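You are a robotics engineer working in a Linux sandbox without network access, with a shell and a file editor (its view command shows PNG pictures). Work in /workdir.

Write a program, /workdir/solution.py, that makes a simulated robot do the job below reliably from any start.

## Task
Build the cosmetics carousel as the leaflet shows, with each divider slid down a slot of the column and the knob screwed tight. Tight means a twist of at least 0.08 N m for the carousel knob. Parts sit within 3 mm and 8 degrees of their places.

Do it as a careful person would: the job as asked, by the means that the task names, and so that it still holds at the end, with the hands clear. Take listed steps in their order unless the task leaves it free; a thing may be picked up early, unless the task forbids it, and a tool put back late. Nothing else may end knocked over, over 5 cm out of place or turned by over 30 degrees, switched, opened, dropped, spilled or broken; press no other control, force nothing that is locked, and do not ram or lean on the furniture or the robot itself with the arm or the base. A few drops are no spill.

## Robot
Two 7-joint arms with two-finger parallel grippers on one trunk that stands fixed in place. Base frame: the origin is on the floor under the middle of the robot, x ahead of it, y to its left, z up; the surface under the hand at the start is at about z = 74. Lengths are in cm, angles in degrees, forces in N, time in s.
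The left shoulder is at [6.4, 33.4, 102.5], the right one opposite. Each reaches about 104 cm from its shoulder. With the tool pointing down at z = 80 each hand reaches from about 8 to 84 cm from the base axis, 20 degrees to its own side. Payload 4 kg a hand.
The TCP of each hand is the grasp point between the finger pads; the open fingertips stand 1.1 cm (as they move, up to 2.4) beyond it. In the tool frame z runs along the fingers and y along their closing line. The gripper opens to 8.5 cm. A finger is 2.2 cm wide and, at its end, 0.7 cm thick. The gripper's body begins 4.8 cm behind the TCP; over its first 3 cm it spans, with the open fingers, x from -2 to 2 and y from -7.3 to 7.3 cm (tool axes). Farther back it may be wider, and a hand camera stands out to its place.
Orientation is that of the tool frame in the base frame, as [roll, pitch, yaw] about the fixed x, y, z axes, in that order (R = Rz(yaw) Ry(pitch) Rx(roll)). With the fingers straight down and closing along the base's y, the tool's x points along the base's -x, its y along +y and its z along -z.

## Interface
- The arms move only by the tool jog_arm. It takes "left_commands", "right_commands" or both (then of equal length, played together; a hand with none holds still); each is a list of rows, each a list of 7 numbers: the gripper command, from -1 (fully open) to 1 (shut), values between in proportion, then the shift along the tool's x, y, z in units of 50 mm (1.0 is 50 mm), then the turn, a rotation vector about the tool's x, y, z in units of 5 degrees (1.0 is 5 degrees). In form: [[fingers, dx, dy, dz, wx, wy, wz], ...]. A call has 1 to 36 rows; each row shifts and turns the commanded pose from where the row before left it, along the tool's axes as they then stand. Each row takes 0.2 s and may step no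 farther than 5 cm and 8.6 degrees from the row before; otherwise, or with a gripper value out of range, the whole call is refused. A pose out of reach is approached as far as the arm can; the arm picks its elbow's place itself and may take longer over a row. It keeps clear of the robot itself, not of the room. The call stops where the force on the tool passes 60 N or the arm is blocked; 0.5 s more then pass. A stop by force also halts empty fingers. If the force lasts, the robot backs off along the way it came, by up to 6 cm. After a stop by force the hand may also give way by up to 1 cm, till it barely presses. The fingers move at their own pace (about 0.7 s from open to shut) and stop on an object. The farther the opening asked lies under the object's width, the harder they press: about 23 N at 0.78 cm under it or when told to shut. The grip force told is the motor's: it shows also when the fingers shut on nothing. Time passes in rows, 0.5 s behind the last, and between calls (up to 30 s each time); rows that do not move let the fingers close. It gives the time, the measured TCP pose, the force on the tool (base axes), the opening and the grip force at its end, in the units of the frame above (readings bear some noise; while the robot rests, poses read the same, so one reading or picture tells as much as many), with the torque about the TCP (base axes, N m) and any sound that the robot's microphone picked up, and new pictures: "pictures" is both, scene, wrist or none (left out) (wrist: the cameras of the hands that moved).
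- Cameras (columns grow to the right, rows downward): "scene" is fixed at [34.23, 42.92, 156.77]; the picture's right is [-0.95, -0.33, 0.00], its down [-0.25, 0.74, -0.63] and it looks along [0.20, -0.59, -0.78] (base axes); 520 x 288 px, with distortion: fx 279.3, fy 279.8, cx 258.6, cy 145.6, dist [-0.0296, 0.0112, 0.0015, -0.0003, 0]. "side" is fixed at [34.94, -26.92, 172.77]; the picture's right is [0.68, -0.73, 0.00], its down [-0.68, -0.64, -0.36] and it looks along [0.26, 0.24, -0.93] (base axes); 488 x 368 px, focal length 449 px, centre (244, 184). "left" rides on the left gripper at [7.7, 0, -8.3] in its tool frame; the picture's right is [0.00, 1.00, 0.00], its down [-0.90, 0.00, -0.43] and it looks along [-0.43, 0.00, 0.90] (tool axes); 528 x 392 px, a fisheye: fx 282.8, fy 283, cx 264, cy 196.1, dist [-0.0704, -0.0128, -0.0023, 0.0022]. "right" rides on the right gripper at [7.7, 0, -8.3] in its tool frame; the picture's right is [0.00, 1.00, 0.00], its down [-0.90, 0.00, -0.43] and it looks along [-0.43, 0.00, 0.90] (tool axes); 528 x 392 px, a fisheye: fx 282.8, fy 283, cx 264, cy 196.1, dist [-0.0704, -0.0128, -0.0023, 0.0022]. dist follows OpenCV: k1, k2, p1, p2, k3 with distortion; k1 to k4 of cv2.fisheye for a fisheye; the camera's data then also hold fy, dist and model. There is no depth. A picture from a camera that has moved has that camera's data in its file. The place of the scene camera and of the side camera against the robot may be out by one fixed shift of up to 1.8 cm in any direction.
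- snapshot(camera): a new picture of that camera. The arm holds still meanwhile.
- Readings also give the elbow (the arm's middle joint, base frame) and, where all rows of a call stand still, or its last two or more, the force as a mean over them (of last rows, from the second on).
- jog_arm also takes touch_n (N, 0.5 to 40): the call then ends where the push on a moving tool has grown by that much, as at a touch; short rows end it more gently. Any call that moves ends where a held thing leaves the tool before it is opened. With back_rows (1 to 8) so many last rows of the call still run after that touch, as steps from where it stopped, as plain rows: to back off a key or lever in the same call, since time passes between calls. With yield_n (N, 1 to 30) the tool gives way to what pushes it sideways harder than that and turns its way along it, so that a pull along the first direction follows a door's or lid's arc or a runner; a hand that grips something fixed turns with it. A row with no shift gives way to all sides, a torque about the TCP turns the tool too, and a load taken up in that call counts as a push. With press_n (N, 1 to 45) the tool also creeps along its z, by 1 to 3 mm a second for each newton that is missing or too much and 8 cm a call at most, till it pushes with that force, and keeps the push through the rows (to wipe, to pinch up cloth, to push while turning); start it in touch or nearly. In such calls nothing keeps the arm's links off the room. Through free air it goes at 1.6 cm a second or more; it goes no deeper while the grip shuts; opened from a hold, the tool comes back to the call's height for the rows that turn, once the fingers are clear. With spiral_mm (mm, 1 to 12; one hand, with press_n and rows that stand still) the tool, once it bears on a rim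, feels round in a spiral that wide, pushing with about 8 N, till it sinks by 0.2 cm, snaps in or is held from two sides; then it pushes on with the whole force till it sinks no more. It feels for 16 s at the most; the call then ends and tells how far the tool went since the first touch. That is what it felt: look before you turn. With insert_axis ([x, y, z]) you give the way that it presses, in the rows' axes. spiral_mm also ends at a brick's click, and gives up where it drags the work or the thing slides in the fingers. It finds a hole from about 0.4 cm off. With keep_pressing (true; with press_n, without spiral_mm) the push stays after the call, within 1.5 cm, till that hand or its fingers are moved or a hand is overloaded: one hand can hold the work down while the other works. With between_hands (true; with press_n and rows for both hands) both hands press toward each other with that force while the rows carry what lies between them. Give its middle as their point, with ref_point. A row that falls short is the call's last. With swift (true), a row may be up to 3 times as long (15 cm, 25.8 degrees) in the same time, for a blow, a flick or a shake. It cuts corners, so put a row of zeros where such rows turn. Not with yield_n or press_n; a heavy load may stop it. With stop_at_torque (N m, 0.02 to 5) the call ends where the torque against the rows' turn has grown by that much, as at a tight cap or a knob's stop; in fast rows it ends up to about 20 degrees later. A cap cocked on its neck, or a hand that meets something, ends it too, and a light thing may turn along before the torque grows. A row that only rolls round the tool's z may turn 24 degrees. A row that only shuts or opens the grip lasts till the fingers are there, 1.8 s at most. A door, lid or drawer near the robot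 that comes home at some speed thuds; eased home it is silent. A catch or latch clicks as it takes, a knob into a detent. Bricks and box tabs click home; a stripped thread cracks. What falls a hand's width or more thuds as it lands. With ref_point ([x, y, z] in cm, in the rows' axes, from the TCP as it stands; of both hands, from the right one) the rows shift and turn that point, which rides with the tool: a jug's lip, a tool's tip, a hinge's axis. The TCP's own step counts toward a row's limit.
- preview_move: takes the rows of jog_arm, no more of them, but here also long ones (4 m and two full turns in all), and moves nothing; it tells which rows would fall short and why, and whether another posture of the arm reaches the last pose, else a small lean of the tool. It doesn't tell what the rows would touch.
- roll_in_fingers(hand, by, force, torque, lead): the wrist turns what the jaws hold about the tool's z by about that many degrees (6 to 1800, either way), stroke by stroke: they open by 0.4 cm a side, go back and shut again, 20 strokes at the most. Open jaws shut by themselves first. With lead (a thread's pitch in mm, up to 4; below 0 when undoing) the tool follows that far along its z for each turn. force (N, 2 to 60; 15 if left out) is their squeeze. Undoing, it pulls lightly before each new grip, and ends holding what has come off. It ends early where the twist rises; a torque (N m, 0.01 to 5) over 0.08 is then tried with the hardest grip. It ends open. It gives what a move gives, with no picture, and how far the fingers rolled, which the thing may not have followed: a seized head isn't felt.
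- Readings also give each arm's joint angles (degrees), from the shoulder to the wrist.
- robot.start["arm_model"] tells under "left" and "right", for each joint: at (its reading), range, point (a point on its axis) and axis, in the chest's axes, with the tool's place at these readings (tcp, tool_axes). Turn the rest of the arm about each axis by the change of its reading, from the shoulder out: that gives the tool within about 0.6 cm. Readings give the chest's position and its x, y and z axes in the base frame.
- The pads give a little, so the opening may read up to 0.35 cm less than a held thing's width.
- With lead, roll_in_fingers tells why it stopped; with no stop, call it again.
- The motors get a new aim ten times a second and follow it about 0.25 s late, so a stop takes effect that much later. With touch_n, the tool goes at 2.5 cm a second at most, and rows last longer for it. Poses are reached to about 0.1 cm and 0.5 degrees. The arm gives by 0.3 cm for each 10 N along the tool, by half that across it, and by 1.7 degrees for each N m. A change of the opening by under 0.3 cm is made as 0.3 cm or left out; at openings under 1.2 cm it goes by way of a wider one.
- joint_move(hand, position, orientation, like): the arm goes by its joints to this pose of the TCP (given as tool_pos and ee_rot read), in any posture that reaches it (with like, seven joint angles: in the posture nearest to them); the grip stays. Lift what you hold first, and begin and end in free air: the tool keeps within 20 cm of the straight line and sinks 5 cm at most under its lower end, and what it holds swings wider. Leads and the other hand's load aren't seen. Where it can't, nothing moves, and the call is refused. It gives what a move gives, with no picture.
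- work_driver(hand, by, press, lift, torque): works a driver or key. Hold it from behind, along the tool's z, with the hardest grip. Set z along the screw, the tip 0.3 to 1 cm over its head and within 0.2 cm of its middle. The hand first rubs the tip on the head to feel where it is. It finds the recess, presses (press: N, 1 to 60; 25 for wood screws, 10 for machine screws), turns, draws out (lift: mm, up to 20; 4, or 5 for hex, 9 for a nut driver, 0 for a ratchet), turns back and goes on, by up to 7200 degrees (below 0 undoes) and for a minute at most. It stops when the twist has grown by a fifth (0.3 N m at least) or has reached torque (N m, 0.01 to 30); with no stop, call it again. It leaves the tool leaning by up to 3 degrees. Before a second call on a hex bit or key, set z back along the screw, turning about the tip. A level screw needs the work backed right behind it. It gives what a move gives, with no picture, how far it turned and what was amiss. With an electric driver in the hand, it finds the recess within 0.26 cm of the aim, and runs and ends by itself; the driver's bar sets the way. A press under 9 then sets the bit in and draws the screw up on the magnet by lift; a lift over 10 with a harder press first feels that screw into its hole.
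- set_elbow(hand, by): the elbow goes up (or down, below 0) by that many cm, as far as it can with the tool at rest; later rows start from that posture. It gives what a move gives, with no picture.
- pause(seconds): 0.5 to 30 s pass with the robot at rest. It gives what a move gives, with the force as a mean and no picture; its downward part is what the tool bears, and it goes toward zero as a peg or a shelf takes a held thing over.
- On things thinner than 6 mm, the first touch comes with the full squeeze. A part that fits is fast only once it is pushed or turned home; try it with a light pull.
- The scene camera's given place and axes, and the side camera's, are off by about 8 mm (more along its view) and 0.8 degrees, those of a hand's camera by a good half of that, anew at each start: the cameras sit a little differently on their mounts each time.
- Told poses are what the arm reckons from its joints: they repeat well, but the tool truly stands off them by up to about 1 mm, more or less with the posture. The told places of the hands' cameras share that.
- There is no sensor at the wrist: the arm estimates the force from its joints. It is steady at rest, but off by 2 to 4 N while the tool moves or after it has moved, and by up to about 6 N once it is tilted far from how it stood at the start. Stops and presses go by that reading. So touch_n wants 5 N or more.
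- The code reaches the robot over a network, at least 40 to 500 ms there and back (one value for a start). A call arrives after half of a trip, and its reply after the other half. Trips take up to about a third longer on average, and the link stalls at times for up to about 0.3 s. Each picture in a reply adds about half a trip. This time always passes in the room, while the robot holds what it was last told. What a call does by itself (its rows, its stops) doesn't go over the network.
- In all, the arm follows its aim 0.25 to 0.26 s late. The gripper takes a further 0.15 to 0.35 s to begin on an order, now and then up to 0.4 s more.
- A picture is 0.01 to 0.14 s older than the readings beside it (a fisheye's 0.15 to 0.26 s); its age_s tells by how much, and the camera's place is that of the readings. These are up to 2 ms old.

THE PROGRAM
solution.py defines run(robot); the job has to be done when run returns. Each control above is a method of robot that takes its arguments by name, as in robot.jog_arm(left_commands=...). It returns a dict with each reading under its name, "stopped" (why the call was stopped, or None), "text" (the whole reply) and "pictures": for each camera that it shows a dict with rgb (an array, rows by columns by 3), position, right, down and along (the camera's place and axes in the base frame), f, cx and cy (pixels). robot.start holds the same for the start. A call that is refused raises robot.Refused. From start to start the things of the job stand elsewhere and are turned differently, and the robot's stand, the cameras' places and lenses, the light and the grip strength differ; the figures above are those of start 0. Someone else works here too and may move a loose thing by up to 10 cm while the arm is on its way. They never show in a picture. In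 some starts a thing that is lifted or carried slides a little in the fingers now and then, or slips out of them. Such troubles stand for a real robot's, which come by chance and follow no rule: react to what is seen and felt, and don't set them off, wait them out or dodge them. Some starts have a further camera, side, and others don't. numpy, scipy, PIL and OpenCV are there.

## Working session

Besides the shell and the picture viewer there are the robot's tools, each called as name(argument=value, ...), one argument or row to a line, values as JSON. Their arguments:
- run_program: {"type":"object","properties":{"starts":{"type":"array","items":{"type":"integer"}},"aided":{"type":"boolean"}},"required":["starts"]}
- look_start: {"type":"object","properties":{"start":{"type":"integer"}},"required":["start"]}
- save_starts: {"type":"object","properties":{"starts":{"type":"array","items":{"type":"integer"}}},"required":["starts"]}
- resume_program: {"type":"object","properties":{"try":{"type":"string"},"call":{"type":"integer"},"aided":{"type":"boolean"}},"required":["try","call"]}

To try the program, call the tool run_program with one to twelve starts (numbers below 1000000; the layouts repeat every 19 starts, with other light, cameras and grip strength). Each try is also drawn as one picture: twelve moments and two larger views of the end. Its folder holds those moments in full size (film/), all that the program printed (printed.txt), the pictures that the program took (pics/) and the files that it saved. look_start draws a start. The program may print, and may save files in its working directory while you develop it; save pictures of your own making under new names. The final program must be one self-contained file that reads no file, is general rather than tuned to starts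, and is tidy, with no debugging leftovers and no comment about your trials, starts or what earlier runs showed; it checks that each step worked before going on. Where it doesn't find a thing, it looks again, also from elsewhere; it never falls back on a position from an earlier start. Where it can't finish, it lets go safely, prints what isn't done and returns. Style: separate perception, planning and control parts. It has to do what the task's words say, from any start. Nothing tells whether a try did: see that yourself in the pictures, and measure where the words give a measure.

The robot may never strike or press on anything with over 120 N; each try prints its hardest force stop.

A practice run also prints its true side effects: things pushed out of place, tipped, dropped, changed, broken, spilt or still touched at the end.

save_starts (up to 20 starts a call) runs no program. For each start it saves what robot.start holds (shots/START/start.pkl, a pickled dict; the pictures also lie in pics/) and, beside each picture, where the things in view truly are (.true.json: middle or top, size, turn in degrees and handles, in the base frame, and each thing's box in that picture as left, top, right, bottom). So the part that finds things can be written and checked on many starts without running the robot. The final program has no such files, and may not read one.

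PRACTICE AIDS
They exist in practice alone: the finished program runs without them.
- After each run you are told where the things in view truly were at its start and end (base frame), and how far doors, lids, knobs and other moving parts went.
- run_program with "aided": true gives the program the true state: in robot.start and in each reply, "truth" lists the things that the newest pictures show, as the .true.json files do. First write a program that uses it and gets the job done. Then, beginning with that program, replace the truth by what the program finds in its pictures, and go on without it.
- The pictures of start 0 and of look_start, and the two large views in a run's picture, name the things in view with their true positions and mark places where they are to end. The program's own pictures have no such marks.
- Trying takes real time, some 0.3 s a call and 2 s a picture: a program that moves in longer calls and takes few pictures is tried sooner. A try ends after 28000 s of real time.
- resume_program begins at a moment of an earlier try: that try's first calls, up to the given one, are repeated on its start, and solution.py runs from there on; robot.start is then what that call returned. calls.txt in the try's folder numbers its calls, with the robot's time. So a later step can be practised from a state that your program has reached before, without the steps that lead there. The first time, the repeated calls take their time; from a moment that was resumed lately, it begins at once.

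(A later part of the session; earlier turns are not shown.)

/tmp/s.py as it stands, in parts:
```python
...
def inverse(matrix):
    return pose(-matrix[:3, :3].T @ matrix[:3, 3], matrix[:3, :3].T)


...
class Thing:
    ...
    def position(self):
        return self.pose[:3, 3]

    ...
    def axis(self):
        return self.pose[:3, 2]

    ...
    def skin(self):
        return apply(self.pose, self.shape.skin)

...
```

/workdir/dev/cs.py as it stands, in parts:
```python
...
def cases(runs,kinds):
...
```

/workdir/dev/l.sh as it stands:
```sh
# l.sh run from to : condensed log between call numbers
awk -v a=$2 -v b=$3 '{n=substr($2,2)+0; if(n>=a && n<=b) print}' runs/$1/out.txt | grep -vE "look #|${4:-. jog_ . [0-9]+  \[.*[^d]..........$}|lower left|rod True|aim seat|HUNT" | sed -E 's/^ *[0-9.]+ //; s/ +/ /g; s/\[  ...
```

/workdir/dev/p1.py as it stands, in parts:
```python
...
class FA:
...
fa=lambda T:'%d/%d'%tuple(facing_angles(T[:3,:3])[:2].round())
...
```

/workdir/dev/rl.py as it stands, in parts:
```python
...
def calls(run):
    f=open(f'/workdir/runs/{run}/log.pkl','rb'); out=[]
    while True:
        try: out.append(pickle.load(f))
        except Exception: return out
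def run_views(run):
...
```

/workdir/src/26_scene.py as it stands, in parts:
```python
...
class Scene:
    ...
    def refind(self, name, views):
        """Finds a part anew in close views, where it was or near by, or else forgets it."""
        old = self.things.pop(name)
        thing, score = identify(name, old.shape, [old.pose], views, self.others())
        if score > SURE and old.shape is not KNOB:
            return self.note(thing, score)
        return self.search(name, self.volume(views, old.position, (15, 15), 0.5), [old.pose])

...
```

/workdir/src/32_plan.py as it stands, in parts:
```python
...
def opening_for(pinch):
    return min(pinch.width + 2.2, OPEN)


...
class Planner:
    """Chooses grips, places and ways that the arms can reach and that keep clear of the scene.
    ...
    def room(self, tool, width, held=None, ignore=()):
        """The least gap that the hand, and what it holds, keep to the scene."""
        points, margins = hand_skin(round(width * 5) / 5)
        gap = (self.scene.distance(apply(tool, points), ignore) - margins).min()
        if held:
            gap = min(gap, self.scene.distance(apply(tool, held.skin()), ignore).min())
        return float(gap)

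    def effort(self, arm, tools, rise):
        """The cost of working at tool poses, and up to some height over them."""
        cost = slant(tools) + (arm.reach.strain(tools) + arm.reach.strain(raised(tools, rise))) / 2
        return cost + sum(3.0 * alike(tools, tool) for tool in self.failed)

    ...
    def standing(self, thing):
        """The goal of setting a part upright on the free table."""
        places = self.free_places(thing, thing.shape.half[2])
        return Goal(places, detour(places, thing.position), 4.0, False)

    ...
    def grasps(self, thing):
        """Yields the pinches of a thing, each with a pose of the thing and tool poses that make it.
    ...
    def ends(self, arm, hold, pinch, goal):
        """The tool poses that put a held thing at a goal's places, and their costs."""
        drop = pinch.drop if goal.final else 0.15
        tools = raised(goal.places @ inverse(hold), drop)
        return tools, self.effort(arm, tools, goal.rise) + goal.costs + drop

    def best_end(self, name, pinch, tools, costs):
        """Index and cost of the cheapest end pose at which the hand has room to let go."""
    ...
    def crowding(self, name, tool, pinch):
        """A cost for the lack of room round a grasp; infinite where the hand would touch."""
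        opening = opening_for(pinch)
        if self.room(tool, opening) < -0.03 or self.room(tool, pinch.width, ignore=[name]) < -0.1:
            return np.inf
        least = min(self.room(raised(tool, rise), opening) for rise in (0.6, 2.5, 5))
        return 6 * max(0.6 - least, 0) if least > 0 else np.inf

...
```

```bash
cd /workdir; for n in 1000 1064 101; do echo "#### $n"; awk '/FORCED MISS/{f=1} f' runs/026_start$n/out.txt | grep -v "look #\|lower left" | sed -E 's/^ *[0-9.]+ //; s/ +/ /g; s/ j \[[^]]*\]//; s/(left|right) joints allow[^]]*\]//' | cut -c1-420 | head -$([ $n = 1064 ] && echo 48 || echo 12); done; grep -B6 "FORCED MISS" runs/026_start1000/out.txt | cut -c1-330
```

```text
#### 1000
c283 FORCED MISS
c284 . roll r 0 {'by': -900, 'force': 15, 'torque': 0.44999999999999996, 'lead': -1.25} [43.12, -0.18, 90.93] F [0.0, -0.2, 0.7] w 4.12 the twist at the wrist rose to the torque asked for TEXT fingers rolled: -29.0 strokes: 2 stopped: the twist at the wrist rose to the torque asked for
c285 . roll r 0 {'by': -900, 'force': 15, 'torque': 0.44999999999999996, 'lead': -1.25} [43.13, -0.18, 90.95] F [-0.5, -0.5, -0.7] w 4.12 the twist at the wrist rose to the torque asked for TEXT fingers rolled: -31.0 strokes: 2 stopped: the twist at the wrist rose to the torque asked for
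c286 . roll r 0 {'by': -900, 'force': 15, 'torque': 0.44999999999999996, 'lead': -1.25} [43.11, -0.19, 90.95] F [0.2, 0.2, -1.7] w 4.12 the twist at the wrist rose to the torque asked for TEXT fingers rolled: -17.0 strokes: 2 stopped: the twist at the wrist rose to the torque asked for
c287 . roll r 0 {'by': -900, 'force': 15, 'torque': 0.44999999999999996, 'lead': -1.25} [43.09, -0.23, 90.96] F [0.0, -0.6, 0.5] w 4.12 the twist at the wrist rose to the torque asked for TEXT fingers rolled: -23.0 strokes: 2 stopped: the twist at the wrist rose to the torque asked for
c288 . roll r 0 {'by': -900, 'force': 15, 'torque': 0.44999999999999996, 'lead': -1.25} [43.09, -0.25, 90.97] F [0.0, -0.7, -0.7] w 4.12 the twist at the wrist rose to the torque asked for TEXT fingers rolled: -16.0 strokes: 2 stopped: the twist at the wrist rose to the torque asked for
c288 TROUBLE the knob doesn't come off its thread
c289 . jog_ l 3 [43.86, 49.94, 101.1] F [0.1, 3.1, 1.1] w 5.84 
c290 . jog_ r 1 [43.09, -0.25, 90.97] F [0.1, -0.5, -0.8] w 5.0 
c291 . jog_ r 3 [43.09, -0.25, 90.97] F [0.1, -0.7, -0.9] w 5.0 
c291 HUNT knob
c291 rod False stack [43.08 -0.15 81. ] TRUE [43.1, -0.2, 81.0] y69.0 t0
#### 1064
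c251 FORCED MISS
c252 . roll r 0 {'by': -900, 'force': 15, 'torque': 0.44999999999999996, 'lead': -1.25} [35.75, 10.01, 90.7] F [-0.2, 1.6, 0.6] w 0.0 the grip shut on nothing TEXT fingers rolled: -117.0 strokes: 2 stopped: the grip shut on nothing
c253 . roll r 0 {'by': -900, 'force': 15, 'torque': 0.44999999999999996, 'lead': -1.25} [35.75, 10.01, 90.7] F [-0.2, 1.6, 0.7] w 0.0 the jaws are shut, and hold nothing TEXT fingers rolled: 0.0 strokes: 0 stopped: the jaws are shut, and hold nothing
c254 . roll r 0 {'by': -900, 'force': 15, 'torque': 0.44999999999999996, 'lead': -1.25} [35.75, 10.01, 90.7] F [-0.2, 1.6, 0.6] w 0.0 the jaws are shut, and hold nothing TEXT fingers rolled: 0.0 strokes: 0 stopped: the jaws are shut, and hold nothing
c255 . roll r 0 {'by': -900, 'force': 15, 'torque': 0.44999999999999996, 'lead': -1.25} [35.75, 10.01, 90.7] F [-0.2, 1.6, 0.6] w 0.0 the jaws are shut, and hold nothing TEXT fingers rolled: 0.0 strokes: 0 stopped: the jaws are shut, and hold nothing
c256 . roll r 0 {'by': -900, 'force': 15, 'torque': 0.44999999999999996, 'lead': -1.25} [35.75, 10.01, 90.7] F [-0.3, 1.6, 0.6] w 0.0 the jaws are shut, and hold nothing TEXT fingers rolled: 0.0 strokes: 0 stopped: the jaws are shut, and hold nothing
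c256 TROUBLE the knob doesn't come off its thread
c257 . jog_ l 3 [43.93, 49.94, 101.06] F [-0.9, 1.4, 0.4] w 5.77 
c258 . jog_ r 1 [35.76, 10.0, 90.7] F [0.0, 1.4, 0.4] w 5.04 
c259 . jog_ r 3 [35.76, 10.0, 90.7] F [0.0, 1.3, 0.5] w 5.04 
c259 HUNT knob
c260 . jog_ r 8 [35.68, 13.02, 99.97] F [0.0, -0.1, -1.5] w 8.5 
c262 . jog_ r 6 [27.77, 3.97, 95.01] F [0.5, 1.5, 0.5] w 8.5 
c264 . jog_ r 8 [35.74, 1.01, 94.94] F [-1.3, -0.8, 0.5] w 8.5 
c265 rod False stack [36.14 10.49 81. ] TRUE [31.6, 10.6, 81.0] y163.0 t0
c265 id 0.37 small dish [31.6 10.64 86.61] tilt1.5 az10 yaw0.0 TRUE [31.6, 10.6, 86.6] y176.0 t0
c265 id 0.50 small dish [31.59 10.63 86.67] tilt0.5 az109 yaw-0.0 TRUE [31.6, 10.6, 86.6] y176.0 t0
c265 rod False stack [31.59 10.63 81. ] TRUE [31.6, 10.6, 81.0] y163.0 t0
c265 turn column [31.59 10.63 81.4 ] tilt0.0 az0 yaw131.0 TRUE [31.6, 10.6, 81.4] y132.0 t180
c265 id 0.55 knob [31.66 10.61 89. ] tilt0.8 az-160 yaw14.9 TRUE [31.6, 10.6, 89.0] y121.0 t0
c265 plan knob right [31.66 10.61 90.88] [65.5 -0. 0. ] final=True
c266 . jog_ r 5 [31.67, 6.12, 99.87] F [-1.4, 0.1, 1.2] w 5.04 
c268 . jog_ r 5 [31.68, 10.64, 95.97] F [-1.2, -0.4, -0.5] w 5.04 
c269 id 0.55 knob [31.67 10.62 89.03] tilt1.3 az-102 yaw15.0 TRUE [31.6, 10.6, 89.0] y121.0 t0
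c269 id 0.56 knob [31.67 10.62 89.02] tilt1.3 az-99 yaw0.1 TRUE [31.6, 10.6, 89.0] y121.0 t0
c269 plan knob right [31.67 10.62 90.91] [65.3 -0. 0. ] final=True
c270 . jog_ r 5 [31.65, 10.58, 92.91] F [-1.8, 0.5, -0.1] w 5.04 
c271 . jog_ r 8 {'touch_n': 7.0} [31.69, 10.68, 90.83] F [-0.2, 0.9, 1.5] w 5.04 
c272 . jog_ r 1 [31.71, 10.67, 90.86] F [0.3, -0.6, 1.0] w 2.73 
c273 . roll r 0 {'by': -900, 'force': 15, 'torque': 0.44999999999999996, 'lead': -1.25} [31.64, 10.48, 91.42] F [-0.8, -0.3, -2.5] w 2.73 it has come off its thread and is still held TEXT fingers rolled: -200.0 strokes: 2 stopped: it has come off its thread and is still held
c274 . jog_ r 30 [31.66, 10.46, 92.95] F [0.1, 0.7, -1.9] w 2.73 
c275 . jog_ r 6 [31.68, 10.44, 96.39] F [0.5, -0.1, -1.3] w 2.73 
c276 . jog_ r 6 [27.14, 4.69, 92.64] F [1.0, 0.6, -2.8] w 2.73 
c277 hand d[-0.04 0.01 -0. ] rot[ 0.1 -0.1 0. ] world [27.07 4.61 90.83] t0 TRUE [27.0, 4.7, 90.8] y101.0 t0
c278 . jog_ r 5 [30.13, 9.16, 92.56] F [-0.1, -0.5, -0.3] w 2.73 
c279 hand d[-0.02 -0. 0.01] rot[ 0.1 -0.2 0. ] world [30.05 9.07 90.74] t0 TRUE [30.0, 9.1, 90.7] y101.0 t0
c279 rod True stack [31.61 10.57 81. ] TRUE [31.6, 10.6, 81.0] y163.0 t0
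c279 turn column [31.61 10.57 81.4 ] tilt0.0 az0 yaw131.0 TRUE [31.6, 10.6, 81.4] y132.0 t180
c279 aim seat [31.61 10.57 88.25]
c280 . jog_ r 4 [31.49, 10.79, 92.75] F [-1.9, -1.2, -0.8] w 2.73 
c281 hand d[ 0.01 -0. 0.01] rot[0. 0.5 0. ] world [31.42 10.71 90.92] t0 TRUE [31.4, 10.7, 90.9] y101.0 t0
c282 . jog_ r 15 {'touch_n': 7.0} [31.73, 10.67, 90.88] F [-0.3, 0.9, 0.6] w 2.73 stopped in row 14 (right hand): the force on the tool changed by as much as was asked; the 
c283 . jog_ r 5 {'touch_n': 7.0} [31.73, 10.67, 90.88] F [-0.3, 0.9, 0.6] w 2.73 stopped in row 4 (right hand): the force on the tool changed by as much as was asked; the 
c284 hand d[ 0.03 -0.01 -0.03] rot[ 0. 0.3 -0. ] world [31.67 10.61 89.08] t0 TRUE [31.6, 10.6, 89.0] y101.0 t0
c284 is_in True
c285 . roll r 0 {'by': 900, 'force': 15, 'torque': 0.15, 'lead': 1.25} [31.7, 10.57, 90.68] F [0.5, -0.8, -0.8] w 4.13 TEXT fingers rolled: 890.0 strokes: 6
c286 . roll r 0 {'by': 900, 'force': 15, 'torque': 0.15, 'lead': 1.25} [31.69, 10.6, 90.46] F [-0.1, -1.1, 0.2] w 4.13 TEXT fingers rolled: 900.0 strokes: 6
c287 . roll r 0 {'by': 900, 'force': 15, 'torque': 0.15, 'lead': 1.25} [31.72, 10.61, 90.34] F [0.4, -0.7, 0.6] w 4.17 the twist at the wrist rose to the torque asked for TEXT fingers rolled: 361.0 strokes: 5 stopped: the twist at the wrist rose to the torque asked for
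#### 101
c305 FORCED MISS
c306 . roll r 0 {'by': -900, 'force': 15, 'torque': 0.44999999999999996, 'lead': -1.25} [45.96, 0.78, 91.34] F [-0.3, 1.9, 0.4] w 0.0 the grip shut on nothing TEXT fingers rolled: -191.0 strokes: 4 stopped: the grip shut on nothing
c307 . roll r 0 {'by': -900, 'force': 15, 'torque': 0.44999999999999996, 'lead': -1.25} [45.96, 0.78, 91.34] F [-0.4, 2.0, 0.5] w 0.0 the jaws are shut, and hold nothing TEXT fingers rolled: 0.0 strokes: 0 stopped: the jaws are shut, and hold nothing
c308 . roll r 0 {'by': -900, 'force': 15, 'torque': 0.44999999999999996, 'lead': -1.25} [45.96, 0.78, 91.34] F [-0.4, 1.9, 0.6] w 0.0 the jaws are shut, and hold nothing TEXT fingers rolled: 0.0 strokes: 0 stopped: the jaws are shut, and hold nothing
c309 . roll r 0 {'by': -900, 'force': 15, 'torque': 0.44999999999999996, 'lead': -1.25} [45.96, 0.78, 91.34] F [-0.4, 1.9, 0.6] w 0.0 the jaws are shut, and hold nothing TEXT fingers rolled: 0.0 strokes: 0 stopped: the jaws are shut, and hold nothing
c310 . roll r 0 {'by': -900, 'force': 15, 'torque': 0.44999999999999996, 'lead': -1.25} [45.96, 0.78, 91.34] F [-0.4, 1.9, 0.5] w 0.0 the jaws are shut, and hold nothing TEXT fingers rolled: 0.0 strokes: 0 stopped: the jaws are shut, and hold nothing
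c310 TROUBLE the knob doesn't come off its thread
c311 . jog_ l 3 [44.02, 50.03, 100.81] F [-0.6, -0.6, -0.2] w 5.89 
c312 . jog_ r 1 [45.96, 0.78, 91.34] F [-0.4, 2.0, 0.5] w 5.04 
c313 . jog_ r 3 [45.96, 0.78, 91.34] F [-0.4, 2.0, 0.6] w 5.04 
c313 HUNT knob
c314 . jog_ r 6 [45.89, 9.78, 94.97] F [0.2, -0.5, 2.9] w 8.51 
 482.6 c281   . jog_ r 6 {'touch_n': 7.0} [43.08, -0.2, 90.95] F [-1.1, -1.9, -0.8] w 2.75 j [46 33  7 88 -4 60  7] stopped in row 4 (right hand): the force on the tool changed by as much as was asked; the  
 482.6 c281  lower left 0.56
 482.6 c282  look #99 [43.08 -0.2  90.95] [45.1 -0.4 -0.3]
 482.6 c282  hand d[ 0.03  0.   -0.05] rot[-0.   0.2  0. ] world [43.12 -0.17 89.21] t0 TRUE [43.1, -0.2, 89.0] y82.0 t0
 482.6 c282 is_in True
 500.6 c283   . jog_ r 3 {'press_n': 8.0, 'insert_axis': [0.0069812602979615525, -0.00523583623467467, 0.99996192328687], 'spiral_mm': 3} [43.1, -0.18, 90.93] F [-4.7, -5.7, 7.7] w 2.75 j [45 33  6 88 -4 60  6]  TEXT right joints allow a turn about the tool's z of: [230.0, -220.0] the right tool went since the first touch: [0.02
 500.6 c283 FORCED MISS
```

```bash
cd /workdir; grep -h "ASKEW\|HOOKS" runs/026_*/out.txt | cut -c1-200; sh dev/l.sh 026_start1084 150 300 | grep -B9 -A1 "TROUBLE" | head -80; echo; grep "plan \|=====" runs/026_start1001/out.txt | awk '{$1="";print}' | cut -c1-100 | awk '{k=$2 $3 $4 $NF; if(k!=p)print; p=k}' | tail -40
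```

```text
   0.0 c0 HOOKS True
 362.8 c204 ASKEW None [(' column', -90.0), ('divider', 180.0), ('divider', -89.0), ('divider', 92.0), ('divider', 0.0)]
   0.0 c0 HOOKS False
 376.7 c190 ASKEW None [(' column', 93.0), ('divider', 92.0), ('divider', -178.0), ('divider', -89.0), ('divider', 3.0)]
   0.0 c0 HOOKS True
 378.3 c187 ASKEW divider 3 [(' column', 85.0), ('divider', -5.0), ('divider', -179.0), ('divider', -90.0), ('divider', 91.0)]
 422.6 c209 ASKEW None [(' column', 88.0), ('divider', -5.0), ('divider', 177.0), ('divider', -90.0), ('divider', 90.0)]
   0.0 c0 HOOKS True
 451.3 c208 ASKEW None [(' column', -2.0), ('divider', -2.0), ('divider', 178.0), ('divider', -92.0), ('divider', 91.0)]
   0.0 c0 HOOKS True
 354.3 c193 ASKEW None [(' column', -93.0), ('divider', 88.0), ('divider', -94.0), ('divider', 177.0), ('divider', -3.0)]
   0.0 c0 HOOKS True
 353.1 c189 ASKEW None [(' column', 91.0), ('divider', 4.0), ('divider', 92.0), ('divider', -91.0), ('divider', -180.0)]
   0.0 c0 HOOKS False
 472.0 c245 ASKEW None [(' column', 1.0), ('divider', -90.0), ('divider', -179.0), ('divider', 90.0), ('divider', 1.0)]
   0.0 c0 HOOKS False
 456.5 c218 ASKEW None [(' column', -90.0), ('divider', 180.0), ('divider', -91.0), ('divider', 89.0), ('divider', 0.0)]
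c174 hand d[-0.05 0.01 -0.08] rot[-0. 0. -0.2] world [51.38 7.39 93.76] t0 TRUE [51.4,7.4,93.8] y-1.0 t0
c176 hand d[-0.03 -0.01 0.03] rot[0.1 -0.2 -0.1] world [48.47 -0.27 93.85] t0 TRUE [48.5,-0.3,93.9] y-1.0 t0
c176 turn column [43.93 -0.07 81.4] tilt0.0 az0 yaw179.0 TRUE [43.9,-0.2,81.4] y-2.0 t0
c178 hand d[-0.01 0. 0.03] rot[-0. 0.1 -0.] world [48.42 -0.17 91.64] t0 TRUE [48.4,-0.2,91.7] y-1.0 t0
c179 r 15 T [47.51,-0.07,94.68] F [-0.6,1.5,0.2] w 0.4 TOUCH
c180 r 8 T [47.55,-0.08,94.63] F [-0.9,1.9,-0.2] w 0.4 TOUCH
c181 r 3 {'press_n': 8.0, [47.59,-0.12,94.01] F [0.7,0.1,7.2] w 0.4 TEXT right joints allow a turn about the tool's z of: [360.0,-80.0] the right tool went since the firs
c182 hand d[0.24 0.01 -0.46] rot[-0.1 6. 0.] world [48.15 -0.09 90.01] t5 TRUE [48.3,-0.1,90.0] y0.0 t4
c182 is_in False
c182 TROUBLE the divider 4 didn't go in
c186 hand d[-0.15 0. -0.08] rot[-0. -1.8 -0.] world [51.43 7.37 93.82] t2 TRUE [51.5,7.3,93.7] y-1.0 t2
c188 hand d[-0.01 -0. 0.01] rot[-0. -0. -0.] world [48.4 -0.17 93.8] t2 TRUE [48.4,-0.2,93.7] y-2.0 t1
c188 turn column [43.93 -0.08 81.4] tilt0.0 az0 yaw179.5 TRUE [43.9,-0.1,81.4] y0.0 t0
c190 hand d[-0.02 -0. -0.01] rot[0. -0.2 0.] world [48.34 -0.11 91.82] t0 TRUE [48.3,-0.1,91.7] y-1.0 t0
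c191 r 16 T [47.27,0.1,94.23] F [-2.0,0.1,0.3] w 0.4 TOUCH
c192 r 9 T [47.28,0.03,94.16] F [-1.5,0.0,-1.0] w 0.4 TOUCH
c193 r 3 {'press_n': 8.0, [47.64,0.44,93.27] F [-2.2,0.7,0.5] w 0.4 stopped in row 3 (right hand): it sank and bears again,or is held from two sides; the com TEXT right j
c194 hand d[-0.21 0. -1.06] rot[-0. 1.9 0.] world [48.49 0.49 90.52] t2 TRUE [48.4,0.4,89.8] y3.0 t10
c194 is_in False
c194 TROUBLE the divider 4 didn't go in
c196 TROUBLE the divider 4 can't be put in place as it is held
c200 hand d[0.1 -0. 0.13] rot[-0.2 1.9 0.3] world [44.08 -22.52 81.05] t4 TRUE [44.1,-22.5,80.5] y-162.0 t10
--
c221 hand d[-0.02 -0.01 0.12] rot[0.1 -0.5 -0.1] world [39.23 4.34 93.64] t0 TRUE [39.1,4.3,93.6] y-1.0 t0
c223 hand d[-0. -0. 0.01] rot[0.2 -0.1 -0.1] world [43.84 -3.1 93.55] t1 TRUE [43.8,-3.1,93.6] y0.0 t0
c223 turn column [43.92 -0.03 81.4] tilt0.0 az0 yaw-178.5 TRUE [43.9,0.0,81.4] y6.0 t0
c225 hand d[0. 0. -0.01] rot[-0.1 -0. 0.] world [48.33 -0.08 91.73] t0 TRUE [48.3,-0.1,91.7] y1.0 t1
c226 l 16 T [47.84,-0.05,94.98] F [0.8,1.0,2.1] w 0.4 TOUCH
c227 l 9 T [47.84,-0.05,94.94] F [0.3,-0.9,1.0] w 0.4 TOUCH
c228 l 3 {'press_n': 8.0, [48.39,0.08,93.87] F [1.7,3.7,7.9] w 0.4 TEXT left joints allow a turn about the tool's z of: [260.0,-170.0] the left tool went since the first 
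c229 hand d[-0.42 -0. -0.15] rot[0.1 -4.5 -0.2] world [48.52 0.11 89.41] t5 TRUE [48.6,0.1,89.7] y4.0 t10
c229 is_in False
c229 TROUBLE the divider 4 didn't go in
c233 hand d[0.01 0. -0.02] rot[-0.1 0.2 0.2] world [40.82 3.13 93.77] t0 TRUE [40.9,3.1,94.1] y1.0 t6

 c11 ===== foot real 235
 c11 plan foot left [58.99 0.05 88.5 ] [-31. -0. 0.] final=False
 c30 ===== bearing real 582
 c30 plan bearing left [64.62 33.99 77.7 ] [-83.6 -36. 0. ] final=True
 c52 ===== large dish real 714
 c52 plan large dish left [54.14 13.81 77.99] [-24. -0. 0.] final=True
 c74 ===== column real 830
 c74 plan column left [73.88 11.21 83.87] [-52.8 12. 0. ] final=True
 c96 ===== divider 1 real 967
 c96 plan divider 1 right [ 54.98 -21.01 83.78] [ 0. -0. -0.] final=True
 c120 ===== divider 2 real 1116
 c120 plan divider 2 right [ 55.07 -26.98 83.81] [-0.3 -0. -0. ] final=True
 c142 ===== divider 3 real 1253
 c142 plan divider 3 left [ 54.84 -14.97 83.86] [ 0.8 12. 0. ] final=True
 c166 ===== divider 4 real 1434
 c166 plan divider 4 right [ 55.37 -32.96 83.82] [ 0.3 -12. -0. ] final=True
 c190 ===== small dish real 1603
 c190 plan small dish right [ 59.84 -39.42 78.06] [-45.2 -0. 3.7] final=True
 c212 ===== washer real 1762
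 c212 plan washer right [ 66.43 -27.43 77.83] [11.7 -0. 0. ] final=True
 c233 ===== knob real 1907
 c233 plan knob right [ 75.99 -12.34 77.02] [63.2 63. 0. ] final=False
 c441 plan knob left [ 40.99 -21.34 76.69] [ 15.9 -25. -0. ] final=False
```

```bash
cd /workdir; sh dev/l.sh 026_start1001 233 330 | grep -v " T \[" | cut -c1-135 | head -64; sh dev/l.sh 026_start1000 291 310 | head -12; grep -c . runs/018_start101/calls.txt; tail -150 runs/018_start101/calls.txt | head -3 | cut -c1-250
```

```text
c233 shows True [38.87 -0.03 86.5] TRUE [39.0,0.0,86.5] y136.0 t0
c233 ===== knob real 1907
c233 plan knob right [75.99 -12.34 77.02] [63.2 63. 0.] final=False
c237 id 0.40 knob [76.46 -11.18 75.34] tilt77.5 az-4 yaw85.3 TRUE [76.7,-11.2,75.3] y-99.0 t73
c237 plan knob right [76.78 -11.2 76.72] [-3.7 12. -0.] final=False
c241 id 0.54 knob [76.54 -11.22 75.15] tilt73.1 az-5 yaw83.8 TRUE [76.7,-11.2,75.3] y-99.0 t73
c241 plan knob right [76.85 -11.24 76.62] [-4.8 12. -0.] final=False
c247 hand d[-0.04 -0.01 -0.07] rot[0. 0.8 0.1] world [40.45 -24.11 78.15] t89 TRUE [40.7,-24.1,78.2] y-75.0 t90
c254 id 0.44 knob [40.47 -24.05 75.31] tilt90.1 az15 yaw104.8 TRUE [40.7,-24.0,75.4] y-75.0 t90
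c254 plan knob right [41.31 -23.83 76.62] [14.8 -12. -0.] final=False
c258 id 0.46 knob [40.43 -24.04 75.26] tilt90.1 az15 yaw105.0 TRUE [40.7,-24.0,75.4] y-75.0 t90
c258 plan knob right [41.27 -23.81 76.63] [15. -12. -0.] final=False
c264 hand d[-0.02 -0.02 -0.02] rot[0. 0.8 0.] world [40.46 -24. 78.07] t89 TRUE [40.7,-24.0,78.2] y-75.0 t90
c271 id 0.47 knob [40.49 -24.05 75.3] tilt90.0 az15 yaw105.3 TRUE [40.7,-24.1,75.4] y-75.0 t90
c271 plan knob right [41.32 -23.82 76.61] [15.3 -12. -0.] final=False
c275 id 0.48 knob [40.46 -24.06 75.28] tilt90.3 az15 yaw105.1 TRUE [40.7,-24.1,75.4] y-75.0 t90
c275 plan knob right [41.3 -23.83 76.63] [15.1 -12. -0.] final=False
c281 hand d[-0.01 -0.02 -0.01] rot[0. 1.1 0.1] world [40.47 -24.02 78.04] t89 TRUE [40.7,-24.0,78.1] y-75.0 t89
c288 id 0.48 knob [40.54 -24.18 75.32] tilt90.1 az15 yaw105.3 TRUE [40.7,-24.2,75.4] y-75.0 t90
c288 plan knob right [41.37 -23.95 76.62] [15.3 -12. -0.] final=False
c292 id 0.48 knob [40.5 -24.17 75.29] tilt90.2 az15 yaw105.4 TRUE [40.7,-24.2,75.4] y-75.0 t90
c292 plan knob right [41.33 -23.94 76.63] [15.4 -12. -0.] final=False
c298 hand d[-0.04 -0.01 -0.05] rot[0. 0.2 0.] world [40.41 -24.08 78.13] t90 TRUE [40.6,-24.1,78.2] y-75.0 t90
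c305 id 0.49 knob [40.44 -23.93 75.25] tilt90.4 az15 yaw105.2 TRUE [40.7,-23.9,75.4] y-75.0 t90
c305 plan knob right [41.27 -23.7 76.63] [15.3 -12. -0.] final=False
c309 id 0.46 knob [40.5 -23.93 75.32] tilt90.0 az15 yaw105.4 TRUE [40.7,-23.9,75.4] y-75.0 t90
c309 plan knob right [41.34 -23.7 76.62] [15.4 -12. -0.] final=False
c315 hand d[-0.04 -0.01 -0.02] rot[0. 0.9 0.1] world [40.44 -24. 78.07] t89 TRUE [40.6,-24.0,78.1] y-76.0 t90
c322 id 0.48 knob [40.4 -23.99 75.24] tilt90.1 az15 yaw105.4 TRUE [40.6,-24.0,75.4] y-75.0 t90
c322 plan knob right [41.23 -23.76 76.61] [15.4 -12. -0.] final=False
c326 id 0.45 knob [40.44 -23.98 75.33] tilt89.9 az15 yaw105.1 TRUE [40.6,-24.0,75.4] y-75.0 t90
c326 plan knob right [41.28 -23.75 76.63] [15.1 -12. -0.] final=False
c291 rod False stack [43.08 -0.15 81.] TRUE [43.1,-0.2,81.0] y69.0 t0
c291 id 0.00 None TRUE [43.1,-0.1,86.6] y-64.0 t0
c291 TROUBLE the knob isn't to be found
c293 id 0.00 None TRUE [43.1,-0.2,89.0] y82.0 t0
c293 TROUBLE the knob isn't to be found
c295 id 0.00 None TRUE [43.1,-0.2,89.0] y82.0 t0
c295 TROUBLE the knob isn't to be found
c297 id 0.00 None TRUE [43.1,-0.2,89.0] y82.0 t0
c297 TROUBLE the knob isn't to be found
c299 id 0.00 None TRUE [43.1,-0.2,89.0] y82.0 t0
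c299 TROUBLE the knob isn't to be found
c301 id 0.00 None TRUE [43.1,-0.2,89.0] y82.0 t0
336
187 399.4 s jog_arm
188 400.8 s jog_arm
189 402.9 s jog_arm
```

```bash
cd /workdir/dev; cat > w4.py <<'E'
from cs import *
from p1 import FA,fa
run='026_start1001'; C=[c for c in cases([run],['refind']) if c['call'] in (241,258,275)]
st=calls(run)[0][2]
for c in C:
    S=c['scene']; V=c['views']; S.survey_views=[v for k,v in run_views(run).items() if k<=6] if c is C[0] else C[0]['scene'].survey_views
    cams={v.side:v.cam for v in S.survey_views}; arms=[FA(h,st,cams[h]) for h in('left','right')]; PL=Planner(S,arms)
    th=S.refind('knob',V); print(c['id'],th.position.round(2),th.axis.round(2),'low',th.skin()[:,2].min().round(2))
    G=list(PL.grasps(th)); goal=PL.standing(th)
    print(goal.places[::24,:3,3])
    for pinch,place,tools in G:
        if abs((place[:3,:3]@pinch.axis)[2])>0.1: continue
        for t in tools:
            o=[]
            for a in arms:
                E_=PL.ends(a,inverse(t)@place,pinch,goal); i,ce=PL.best_end('knob',pinch,*E_)
                o.append('%s %.1f end %.1f/%.1f'%(a.side[0],0.5*PL.effort(a,t,6),E_[1].min(),ce))
            print(fa(t),t[:3,3].round(2),'crowd %.1f'%PL.crowding('knob',t,pinch),'room %.2f'%PL.room(t,opening_for(pinch)),o)
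    if c is C[1]: break
E
python3 w4.py; cat ../src/30_reach.py
```

```text
26_1001/241 [ 76.54 -11.22  75.15] [ 0.95 -0.08  0.29] low 73.89
[[ 40.473 -24.     75.5  ]
 [ 41.973  24.     75.5  ]]
175/-45 [ 76.21 -11.19  76.51] crowd inf room -0.55 ['l 1.3 end inf/inf', 'r 1.5 end 102.6/inf']
175/-36 [ 76.36 -11.2   76.63] crowd 0.0 room 0.19 ['l 1.1 end 72.8/inf', 'r 1.3 end 72.3/inf']
175/-25 [ 76.57 -11.22  76.69] crowd 0.0 room 0.23 ['l inf end 44.7/inf', 'r 1.0 end 44.6/inf']
175/-12 [ 76.85 -11.24  76.62] crowd 0.0 room 0.25 ['l inf end 22.1/inf', 'r 1.1 end 22.1/inf']
175/0 [ 77.11 -11.26  76.61] crowd 0.0 room 0.42 ['l inf end 8.7/inf', 'r inf end 8.7/inf']
175/12 [ 77.38 -11.29  76.62] crowd 0.6 room 0.25 ['l inf end 4.7/inf', 'r inf end 4.7/inf']
175/24 [ 77.63 -11.31  76.68] crowd 0.0 room 0.22 ['l inf end 3.2/3.3', 'r inf end 3.2/3.2']
175/35 [ 77.85 -11.33  76.64] crowd inf room -1.94 ['l inf end 2.2/2.2', 'r inf end 2.1/2.1']
175/45 [ 78.02 -11.34  76.51] crowd inf room -4.06 ['l inf end 1.5/1.5', 'r inf end 1.4/1.4']
175/55 [ 78.16 -11.35  76.32] crowd inf room -5.89 ['l inf end 1.0/1.0', 'r inf end 0.9/0.9']
175/63 [ 78.25 -11.36  76.13] crowd inf room -6.77 ['l inf end 0.8/0.8', 'r inf end 0.6/0.6']
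-5/-45 [ 78.02 -11.34  76.51] crowd inf room -5.85 ['l inf end 1.0/1.0', 'r inf end 1.0/1.0']
-5/-36 [ 77.87 -11.33  76.63] crowd inf room -3.10 ['l inf end 1.5/1.5', 'r inf end 1.5/1.5']
-5/-25 [ 77.65 -11.31  76.69] crowd 0.0 room 0.23 ['l inf end 2.0/2.0', 'r inf end 2.1/2.1']
-5/-12 [ 77.38 -11.29  76.62] crowd 0.6 room 0.25 ['l inf end 2.7/2.7', 'r inf end 2.7/2.7']
-5/0 [ 77.11 -11.26  76.61] crowd 0.0 room 0.42 ['l inf end 5.5/inf', 'r inf end 6.0/inf']
-5/12 [ 76.85 -11.24  76.62] crowd 0.0 room 0.25 ['l inf end 18.1/inf', 'r 0.1 end 18.1/inf']
-5/24 [ 76.59 -11.22  76.68] crowd 0.0 room 0.22 ['l inf end 38.7/inf', 'r 0.1 end 38.4/inf']
-5/35 [ 76.38 -11.2   76.64] crowd 0.0 room 0.19 ['l 0.2 end 67.6/inf', 'r 0.5 end 67.1/inf']
-5/45 [ 76.21 -11.19  76.51] crowd 0.0 room 0.16 ['l 0.4 end inf/inf', 'r 1.0 end inf/inf']
-5/55 [ 76.07 -11.18  76.32] crowd 0.0 room 0.12 ['l 0.8 end inf/inf', 'r 1.4 end inf/inf']
-5/63 [ 75.97 -11.17  76.13] crowd inf room -0.66 ['l 1.3 end inf/inf', 'r inf end inf/inf']
26_1001/258 [ 40.44 -24.04  75.27] [ 0.97  0.26 -0.  ] low 73.87
[[ 40.473 -24.     75.5  ]
 [ 41.973  24.     75.5  ]]
-165/-45 [ 40.14 -24.12  76.52] crowd 0.0 room 0.16 ['l inf end inf/inf', 'r inf end inf/inf']
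-165/-36 [ 40.29 -24.08  76.63] crowd 0.0 room 0.19 ['l 2.6 end inf/inf', 'r inf end inf/inf']
-165/-25 [ 40.49 -24.02  76.69] crowd 0.0 room 0.23 ['l 1.4 end 91.9/inf', 'r inf end 91.9/inf']
-165/-12 [ 40.76 -23.95  76.63] crowd 0.0 room 0.25 ['l 0.6 end 53.4/inf', 'r inf end 53.1/inf']
-165/0 [ 41.02 -23.88  76.56] crowd 0.0 room 0.36 ['l 0.3 end 30.2/inf', 'r inf end 30.2/inf']
-165/12 [ 41.27 -23.81  76.63] crowd 0.0 room 0.25 ['l 0.6 end 12.7/inf', 'r inf end 12.7/inf']
-165/24 [ 41.52 -23.75  76.68] crowd 0.0 room 0.22 ['l inf end 5.1/inf', 'r inf end 5.1/inf']
-165/35 [ 41.73 -23.69  76.64] crowd 0.0 room 0.20 ['l inf end 3.5/inf', 'r inf end 3.5/inf']
-165/45 [ 41.89 -23.65  76.52] crowd 0.0 room 0.16 ['l inf end 2.4/2.5', 'r inf end 2.4/2.4']
-165/55 [ 42.03 -23.61  76.33] crowd inf room -0.41 ['l inf end 1.6/1.6', 'r inf end 1.5/1.5']
-165/63 [ 42.12 -23.58  76.11] crowd inf room -1.01 ['l inf end 1.1/1.1', 'r inf end 1.0/1.0']
15/-45 [ 41.89 -23.65  76.52] crowd inf room -1.06 ['l inf end 1.5/1.5', 'r 1.2 end 2.0/2.0']
15/-36 [ 41.75 -23.69  76.63] crowd inf room -0.29 ['l inf end 1.9/1.9', 'r 0.7 end 2.4/2.4']
15/-25 [ 41.54 -23.74  76.69] crowd 0.0 room 0.23 ['l inf end 2.5/inf', 'r 0.3 end 2.9/inf']
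15/-12 [ 41.27 -23.81  76.63] crowd 0.0 room 0.25 ['l 0.4 end 9.2/inf', 'r 0.1 end 9.8/inf']
15/0 [ 41.02 -23.88  76.56] crowd 0.0 room 0.36 ['l 0.1 end 25.5/inf', 'r 0.1 end 24.9/inf']
15/12 [ 40.76 -23.95  76.63] crowd 0.0 room 0.25 ['l 0.5 end 50.7/inf', 'r 2.9 end 49.8/inf']
15/24 [ 40.51 -24.02  76.68] crowd 0.0 room 0.22 ['l 1.2 end 87.3/inf', 'r inf end 86.8/inf']
15/35 [ 40.3  -24.07  76.64] crowd 0.0 room 0.20 ['l 2.2 end inf/inf', 'r inf end inf/inf']
15/45 [ 40.14 -24.12  76.52] crowd 0.0 room 0.16 ['l inf end inf/inf', 'r inf end inf/inf']
15/55 [ 40.   -24.15  76.33] crowd 0.0 room 0.13 ['l inf end inf/inf', 'r inf end inf/inf']
15/63 [ 39.91 -24.18  76.11] crowd 0.0 room 0.08 ['l inf end inf/inf', 'r inf end inf/inf']
# ==================================================================================================
# Planning
# ==================================================================================================


class Reach:
    """What one arm can do, reckoned with its elbow up."""

    def __init__(self, side, start):
        joints = np.array(start["arm_model"][side]["point"], float)
        chest = pose(start["chest position"], np.array(start["chest axes"], float).T)
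        self.shoulder = apply(chest, joints[1])
        self.upper, self.fore = (np.linalg.norm(joints[i + 2] - joints[i]) for i in (1, 3))

    def to_wrist(self, tool):
        return tool[..., :3, 3] - TOOL_LENGTH * tool[..., :3, 2] - self.shoulder

    def azimuth(self, tool):
        return bearing_of(self.to_wrist(tool))

    def posture(self, tool):
        """For tool poses: the reach that is left, and in degrees the upper arm's lean from upright
        and the wrist's bend and twist."""
        way = self.to_wrist(tool)
        length = np.linalg.norm(way, axis=-1)
        rise = np.arcsin(way[..., 2] / length)
        upper, fore = (np.arccos(np.clip((a * a + length ** 2 - b * b) / (2 * a * length), -1, 1))
                       for a, b in ((self.upper, self.fore), (self.fore, self.upper)))
        slope = (rise - fore)[..., None]
        forearm = unit(way * [1, 1, 0]) * np.cos(slope) + UP * np.sin(slope)
        x, y, z = (np.sum(forearm * tool[..., :3, axis], -1) for axis in range(3))
        angles = np.degrees([np.pi / 2 - rise - upper, np.arccos(z), np.arctan2(y, x)])
        return self.upper + self.fore - length, *angles

    def strain(self, tool):
        """A cost for tool poses that grows toward the arm's limits and is infinite beyond."""
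        spare, lean, bend, twist = self.posture(tool)
        across = -np.sign(self.shoulder[1]) * self.azimuth(tool)
        excesses = ((5 - spare, 4), (14 - lean, 30), (bend - 90, 100), (30 - bend, 100),
                    (across - 56, 100))
        cost = (twist / 130) ** 4 + sum(np.maximum(over, 0) ** 2 / ease for over, ease in excesses)
        within = ((spare > 1.0) & (spare < 45) & (lean > 0) & (bend < 110) & (np.abs(twist) < 158)
                  & (across < 75))
        return np.where(within, cost, np.inf)

    def sweep(self, start, azimuth, waypoints, step, turn_step=8.0):
        """The tool poses, one for each row, that lead through the waypoints, easing at each. The
        hand turns the way that keeps its twist in range, from the start's unwrapped azimuth."""
        poses, place, angles = [], start[:3, 3], np.r_[azimuth, facing_angles(start[:3, :3])[1:]]
        for waypoint in waypoints:
            goal = facing_angles(waypoint[:3, :3])
            near = angles[0] if abs(wrap(goal[0] - angles[0])) < 12 else self.azimuth(waypoint)
            goal[0] = near + wrap(goal[0] - near)
            shift, change = waypoint[:3, 3] - place, goal - angles
            turned = np.hypot(*change[:2]) + abs(change[2])
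            rows = max(np.linalg.norm(shift) / step, turned / turn_step)
            shares = np.ones(int(rows) + (2 if rows > 1 else 1))
            shares[[0, -1]] = 0.5
            for share in np.cumsum(shares) / shares.sum():
                poses.append(pose(place + share * shift, facing(*(angles + share * change))))
            place, angles = waypoint[:3, 3], goal
        return poses
```

```bash
cd /workdir; awk '/HUNT knob/{f=1} f' runs/026_start1000/out.txt | head -24 | cut -c1-170; awk '/FORCED MISS/{f=1} f' runs/026_start1002/out.txt | grep -v "roll r" | head -24 | cut -c1-170
```

```text
 574.2 c291 HUNT knob
 574.2 c291  rod False stack [43.08 -0.15 81.  ] TRUE [43.1, -0.2, 81.0] y69.0 t0
 574.2 c291  id 0.00 None TRUE [43.1, -0.1, 86.6] y-64.0 t0
 574.2 c291  id 0.00 None TRUE [43.1, -0.2, 89.0] y82.0 t0
 574.2 c291  id 0.00 None TRUE [43.1, -0.2, 89.0] y82.0 t0
 574.2 c291  id 0.00 None TRUE [43.1, -0.2, 89.0] y82.0 t0
 574.2 c291  id 0.00 None TRUE [43.1, -0.2, 89.0] y82.0 t0
 574.2 c291 TROUBLE the knob isn't to be found
 578.9 c292   . jog_ l 3  [43.86, 49.94, 101.1] F [0.1, 3.1, 1.0] w 5.84 j [-1 17 31 95 -9 70 34]  
 580.5 c293   . jog_ r 3  [43.09, -0.25, 90.97] F [0.0, -0.7, -0.7] w 8.53 j [ 16  40 -43  87  29  64 157]  
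 580.5 c293 HUNT knob
 580.5 c293  id 0.00 None TRUE [43.1, -0.2, 89.0] y82.0 t0
 580.5 c293  id 0.00 None TRUE [43.1, -0.2, 89.0] y82.0 t0
 580.5 c293 TROUBLE the knob isn't to be found
 583.9 c294   . jog_ l 3  [43.86, 49.94, 101.1] F [0.1, 3.1, 1.0] w 5.84 j [-1 17 31 95 -9 70 34]  
 585.1 c295   . jog_ r 3  [43.09, -0.25, 90.97] F [0.0, -0.6, -0.9] w 8.53 j [ 16  40 -43  87  29  64 157]  
 585.1 c295 HUNT knob
 585.1 c295  id 0.00 None TRUE [43.1, -0.2, 89.0] y82.0 t0
 585.1 c295  id 0.00 None TRUE [43.1, -0.2, 89.0] y82.0 t0
 585.1 c295 TROUBLE the knob isn't to be found
 588.4 c296   . jog_ l 3  [43.86, 49.94, 101.1] F [0.2, 3.1, 1.0] w 5.84 j [-1 17 31 95 -9 70 34]  
 589.6 c297   . jog_ r 3  [43.09, -0.25, 90.97] F [0.1, -0.8, -0.8] w 8.53 j [ 16  40 -43  87  29  64 157]  
 589.6 c297 HUNT knob
 589.6 c297  id 0.00 None TRUE [43.1, -0.2, 89.0] y82.0 t0
 637.0 c310 FORCED MISS
 707.5 c315 TROUBLE the knob doesn't come off its thread
 708.8 c316   . jog_ l 3  [44.08, 50.01, 100.88] F [-0.8, -0.9, 1.4] w 5.0 j [-25  17   0  94   0  69  25]  
 710.2 c317   . jog_ r 1  [45.93, -0.17, 90.78] F [2.1, 0.3, 0.2] w 5.0 j [ 10  47 -56  83  40  71 153]  
 711.6 c318   . jog_ r 3  [45.93, -0.17, 90.78] F [2.1, 0.2, 0.1] w 5.0 j [ 10  47 -56  83  40  71 153]  
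 711.6 c318 HUNT knob
 711.6 c318  rod False stack [45.84 -0.13 81.  ] TRUE [45.9, -0.1, 81.0] y68.0 t0
 711.6 c318  id 0.00 None TRUE [45.9, 0.0, 86.6] y-127.0 t0
 711.6 c318  id 0.00 None TRUE [45.9, -0.1, 89.0] y-66.0 t0
 711.6 c318  id 0.00 None TRUE [45.9, -0.1, 89.0] y-66.0 t0
 711.6 c318  id 0.00 None TRUE [45.9, -0.1, 89.0] y-66.0 t0
 711.6 c318  id 0.00 None TRUE [45.9, -0.1, 89.0] y-66.0 t0
 711.6 c318 TROUBLE the knob isn't to be found
 716.6 c319   . jog_ l 3  [44.08, 50.01, 100.88] F [-0.7, -0.8, 1.5] w 5.0 j [-25  17   0  94   0  69  25]  
 718.6 c320   . jog_ r 3  [45.93, -0.17, 90.78] F [2.1, 0.3, 0.1] w 8.53 j [ 10  47 -56  83  40  71 153]  
 718.6 c320 END real 3014
```

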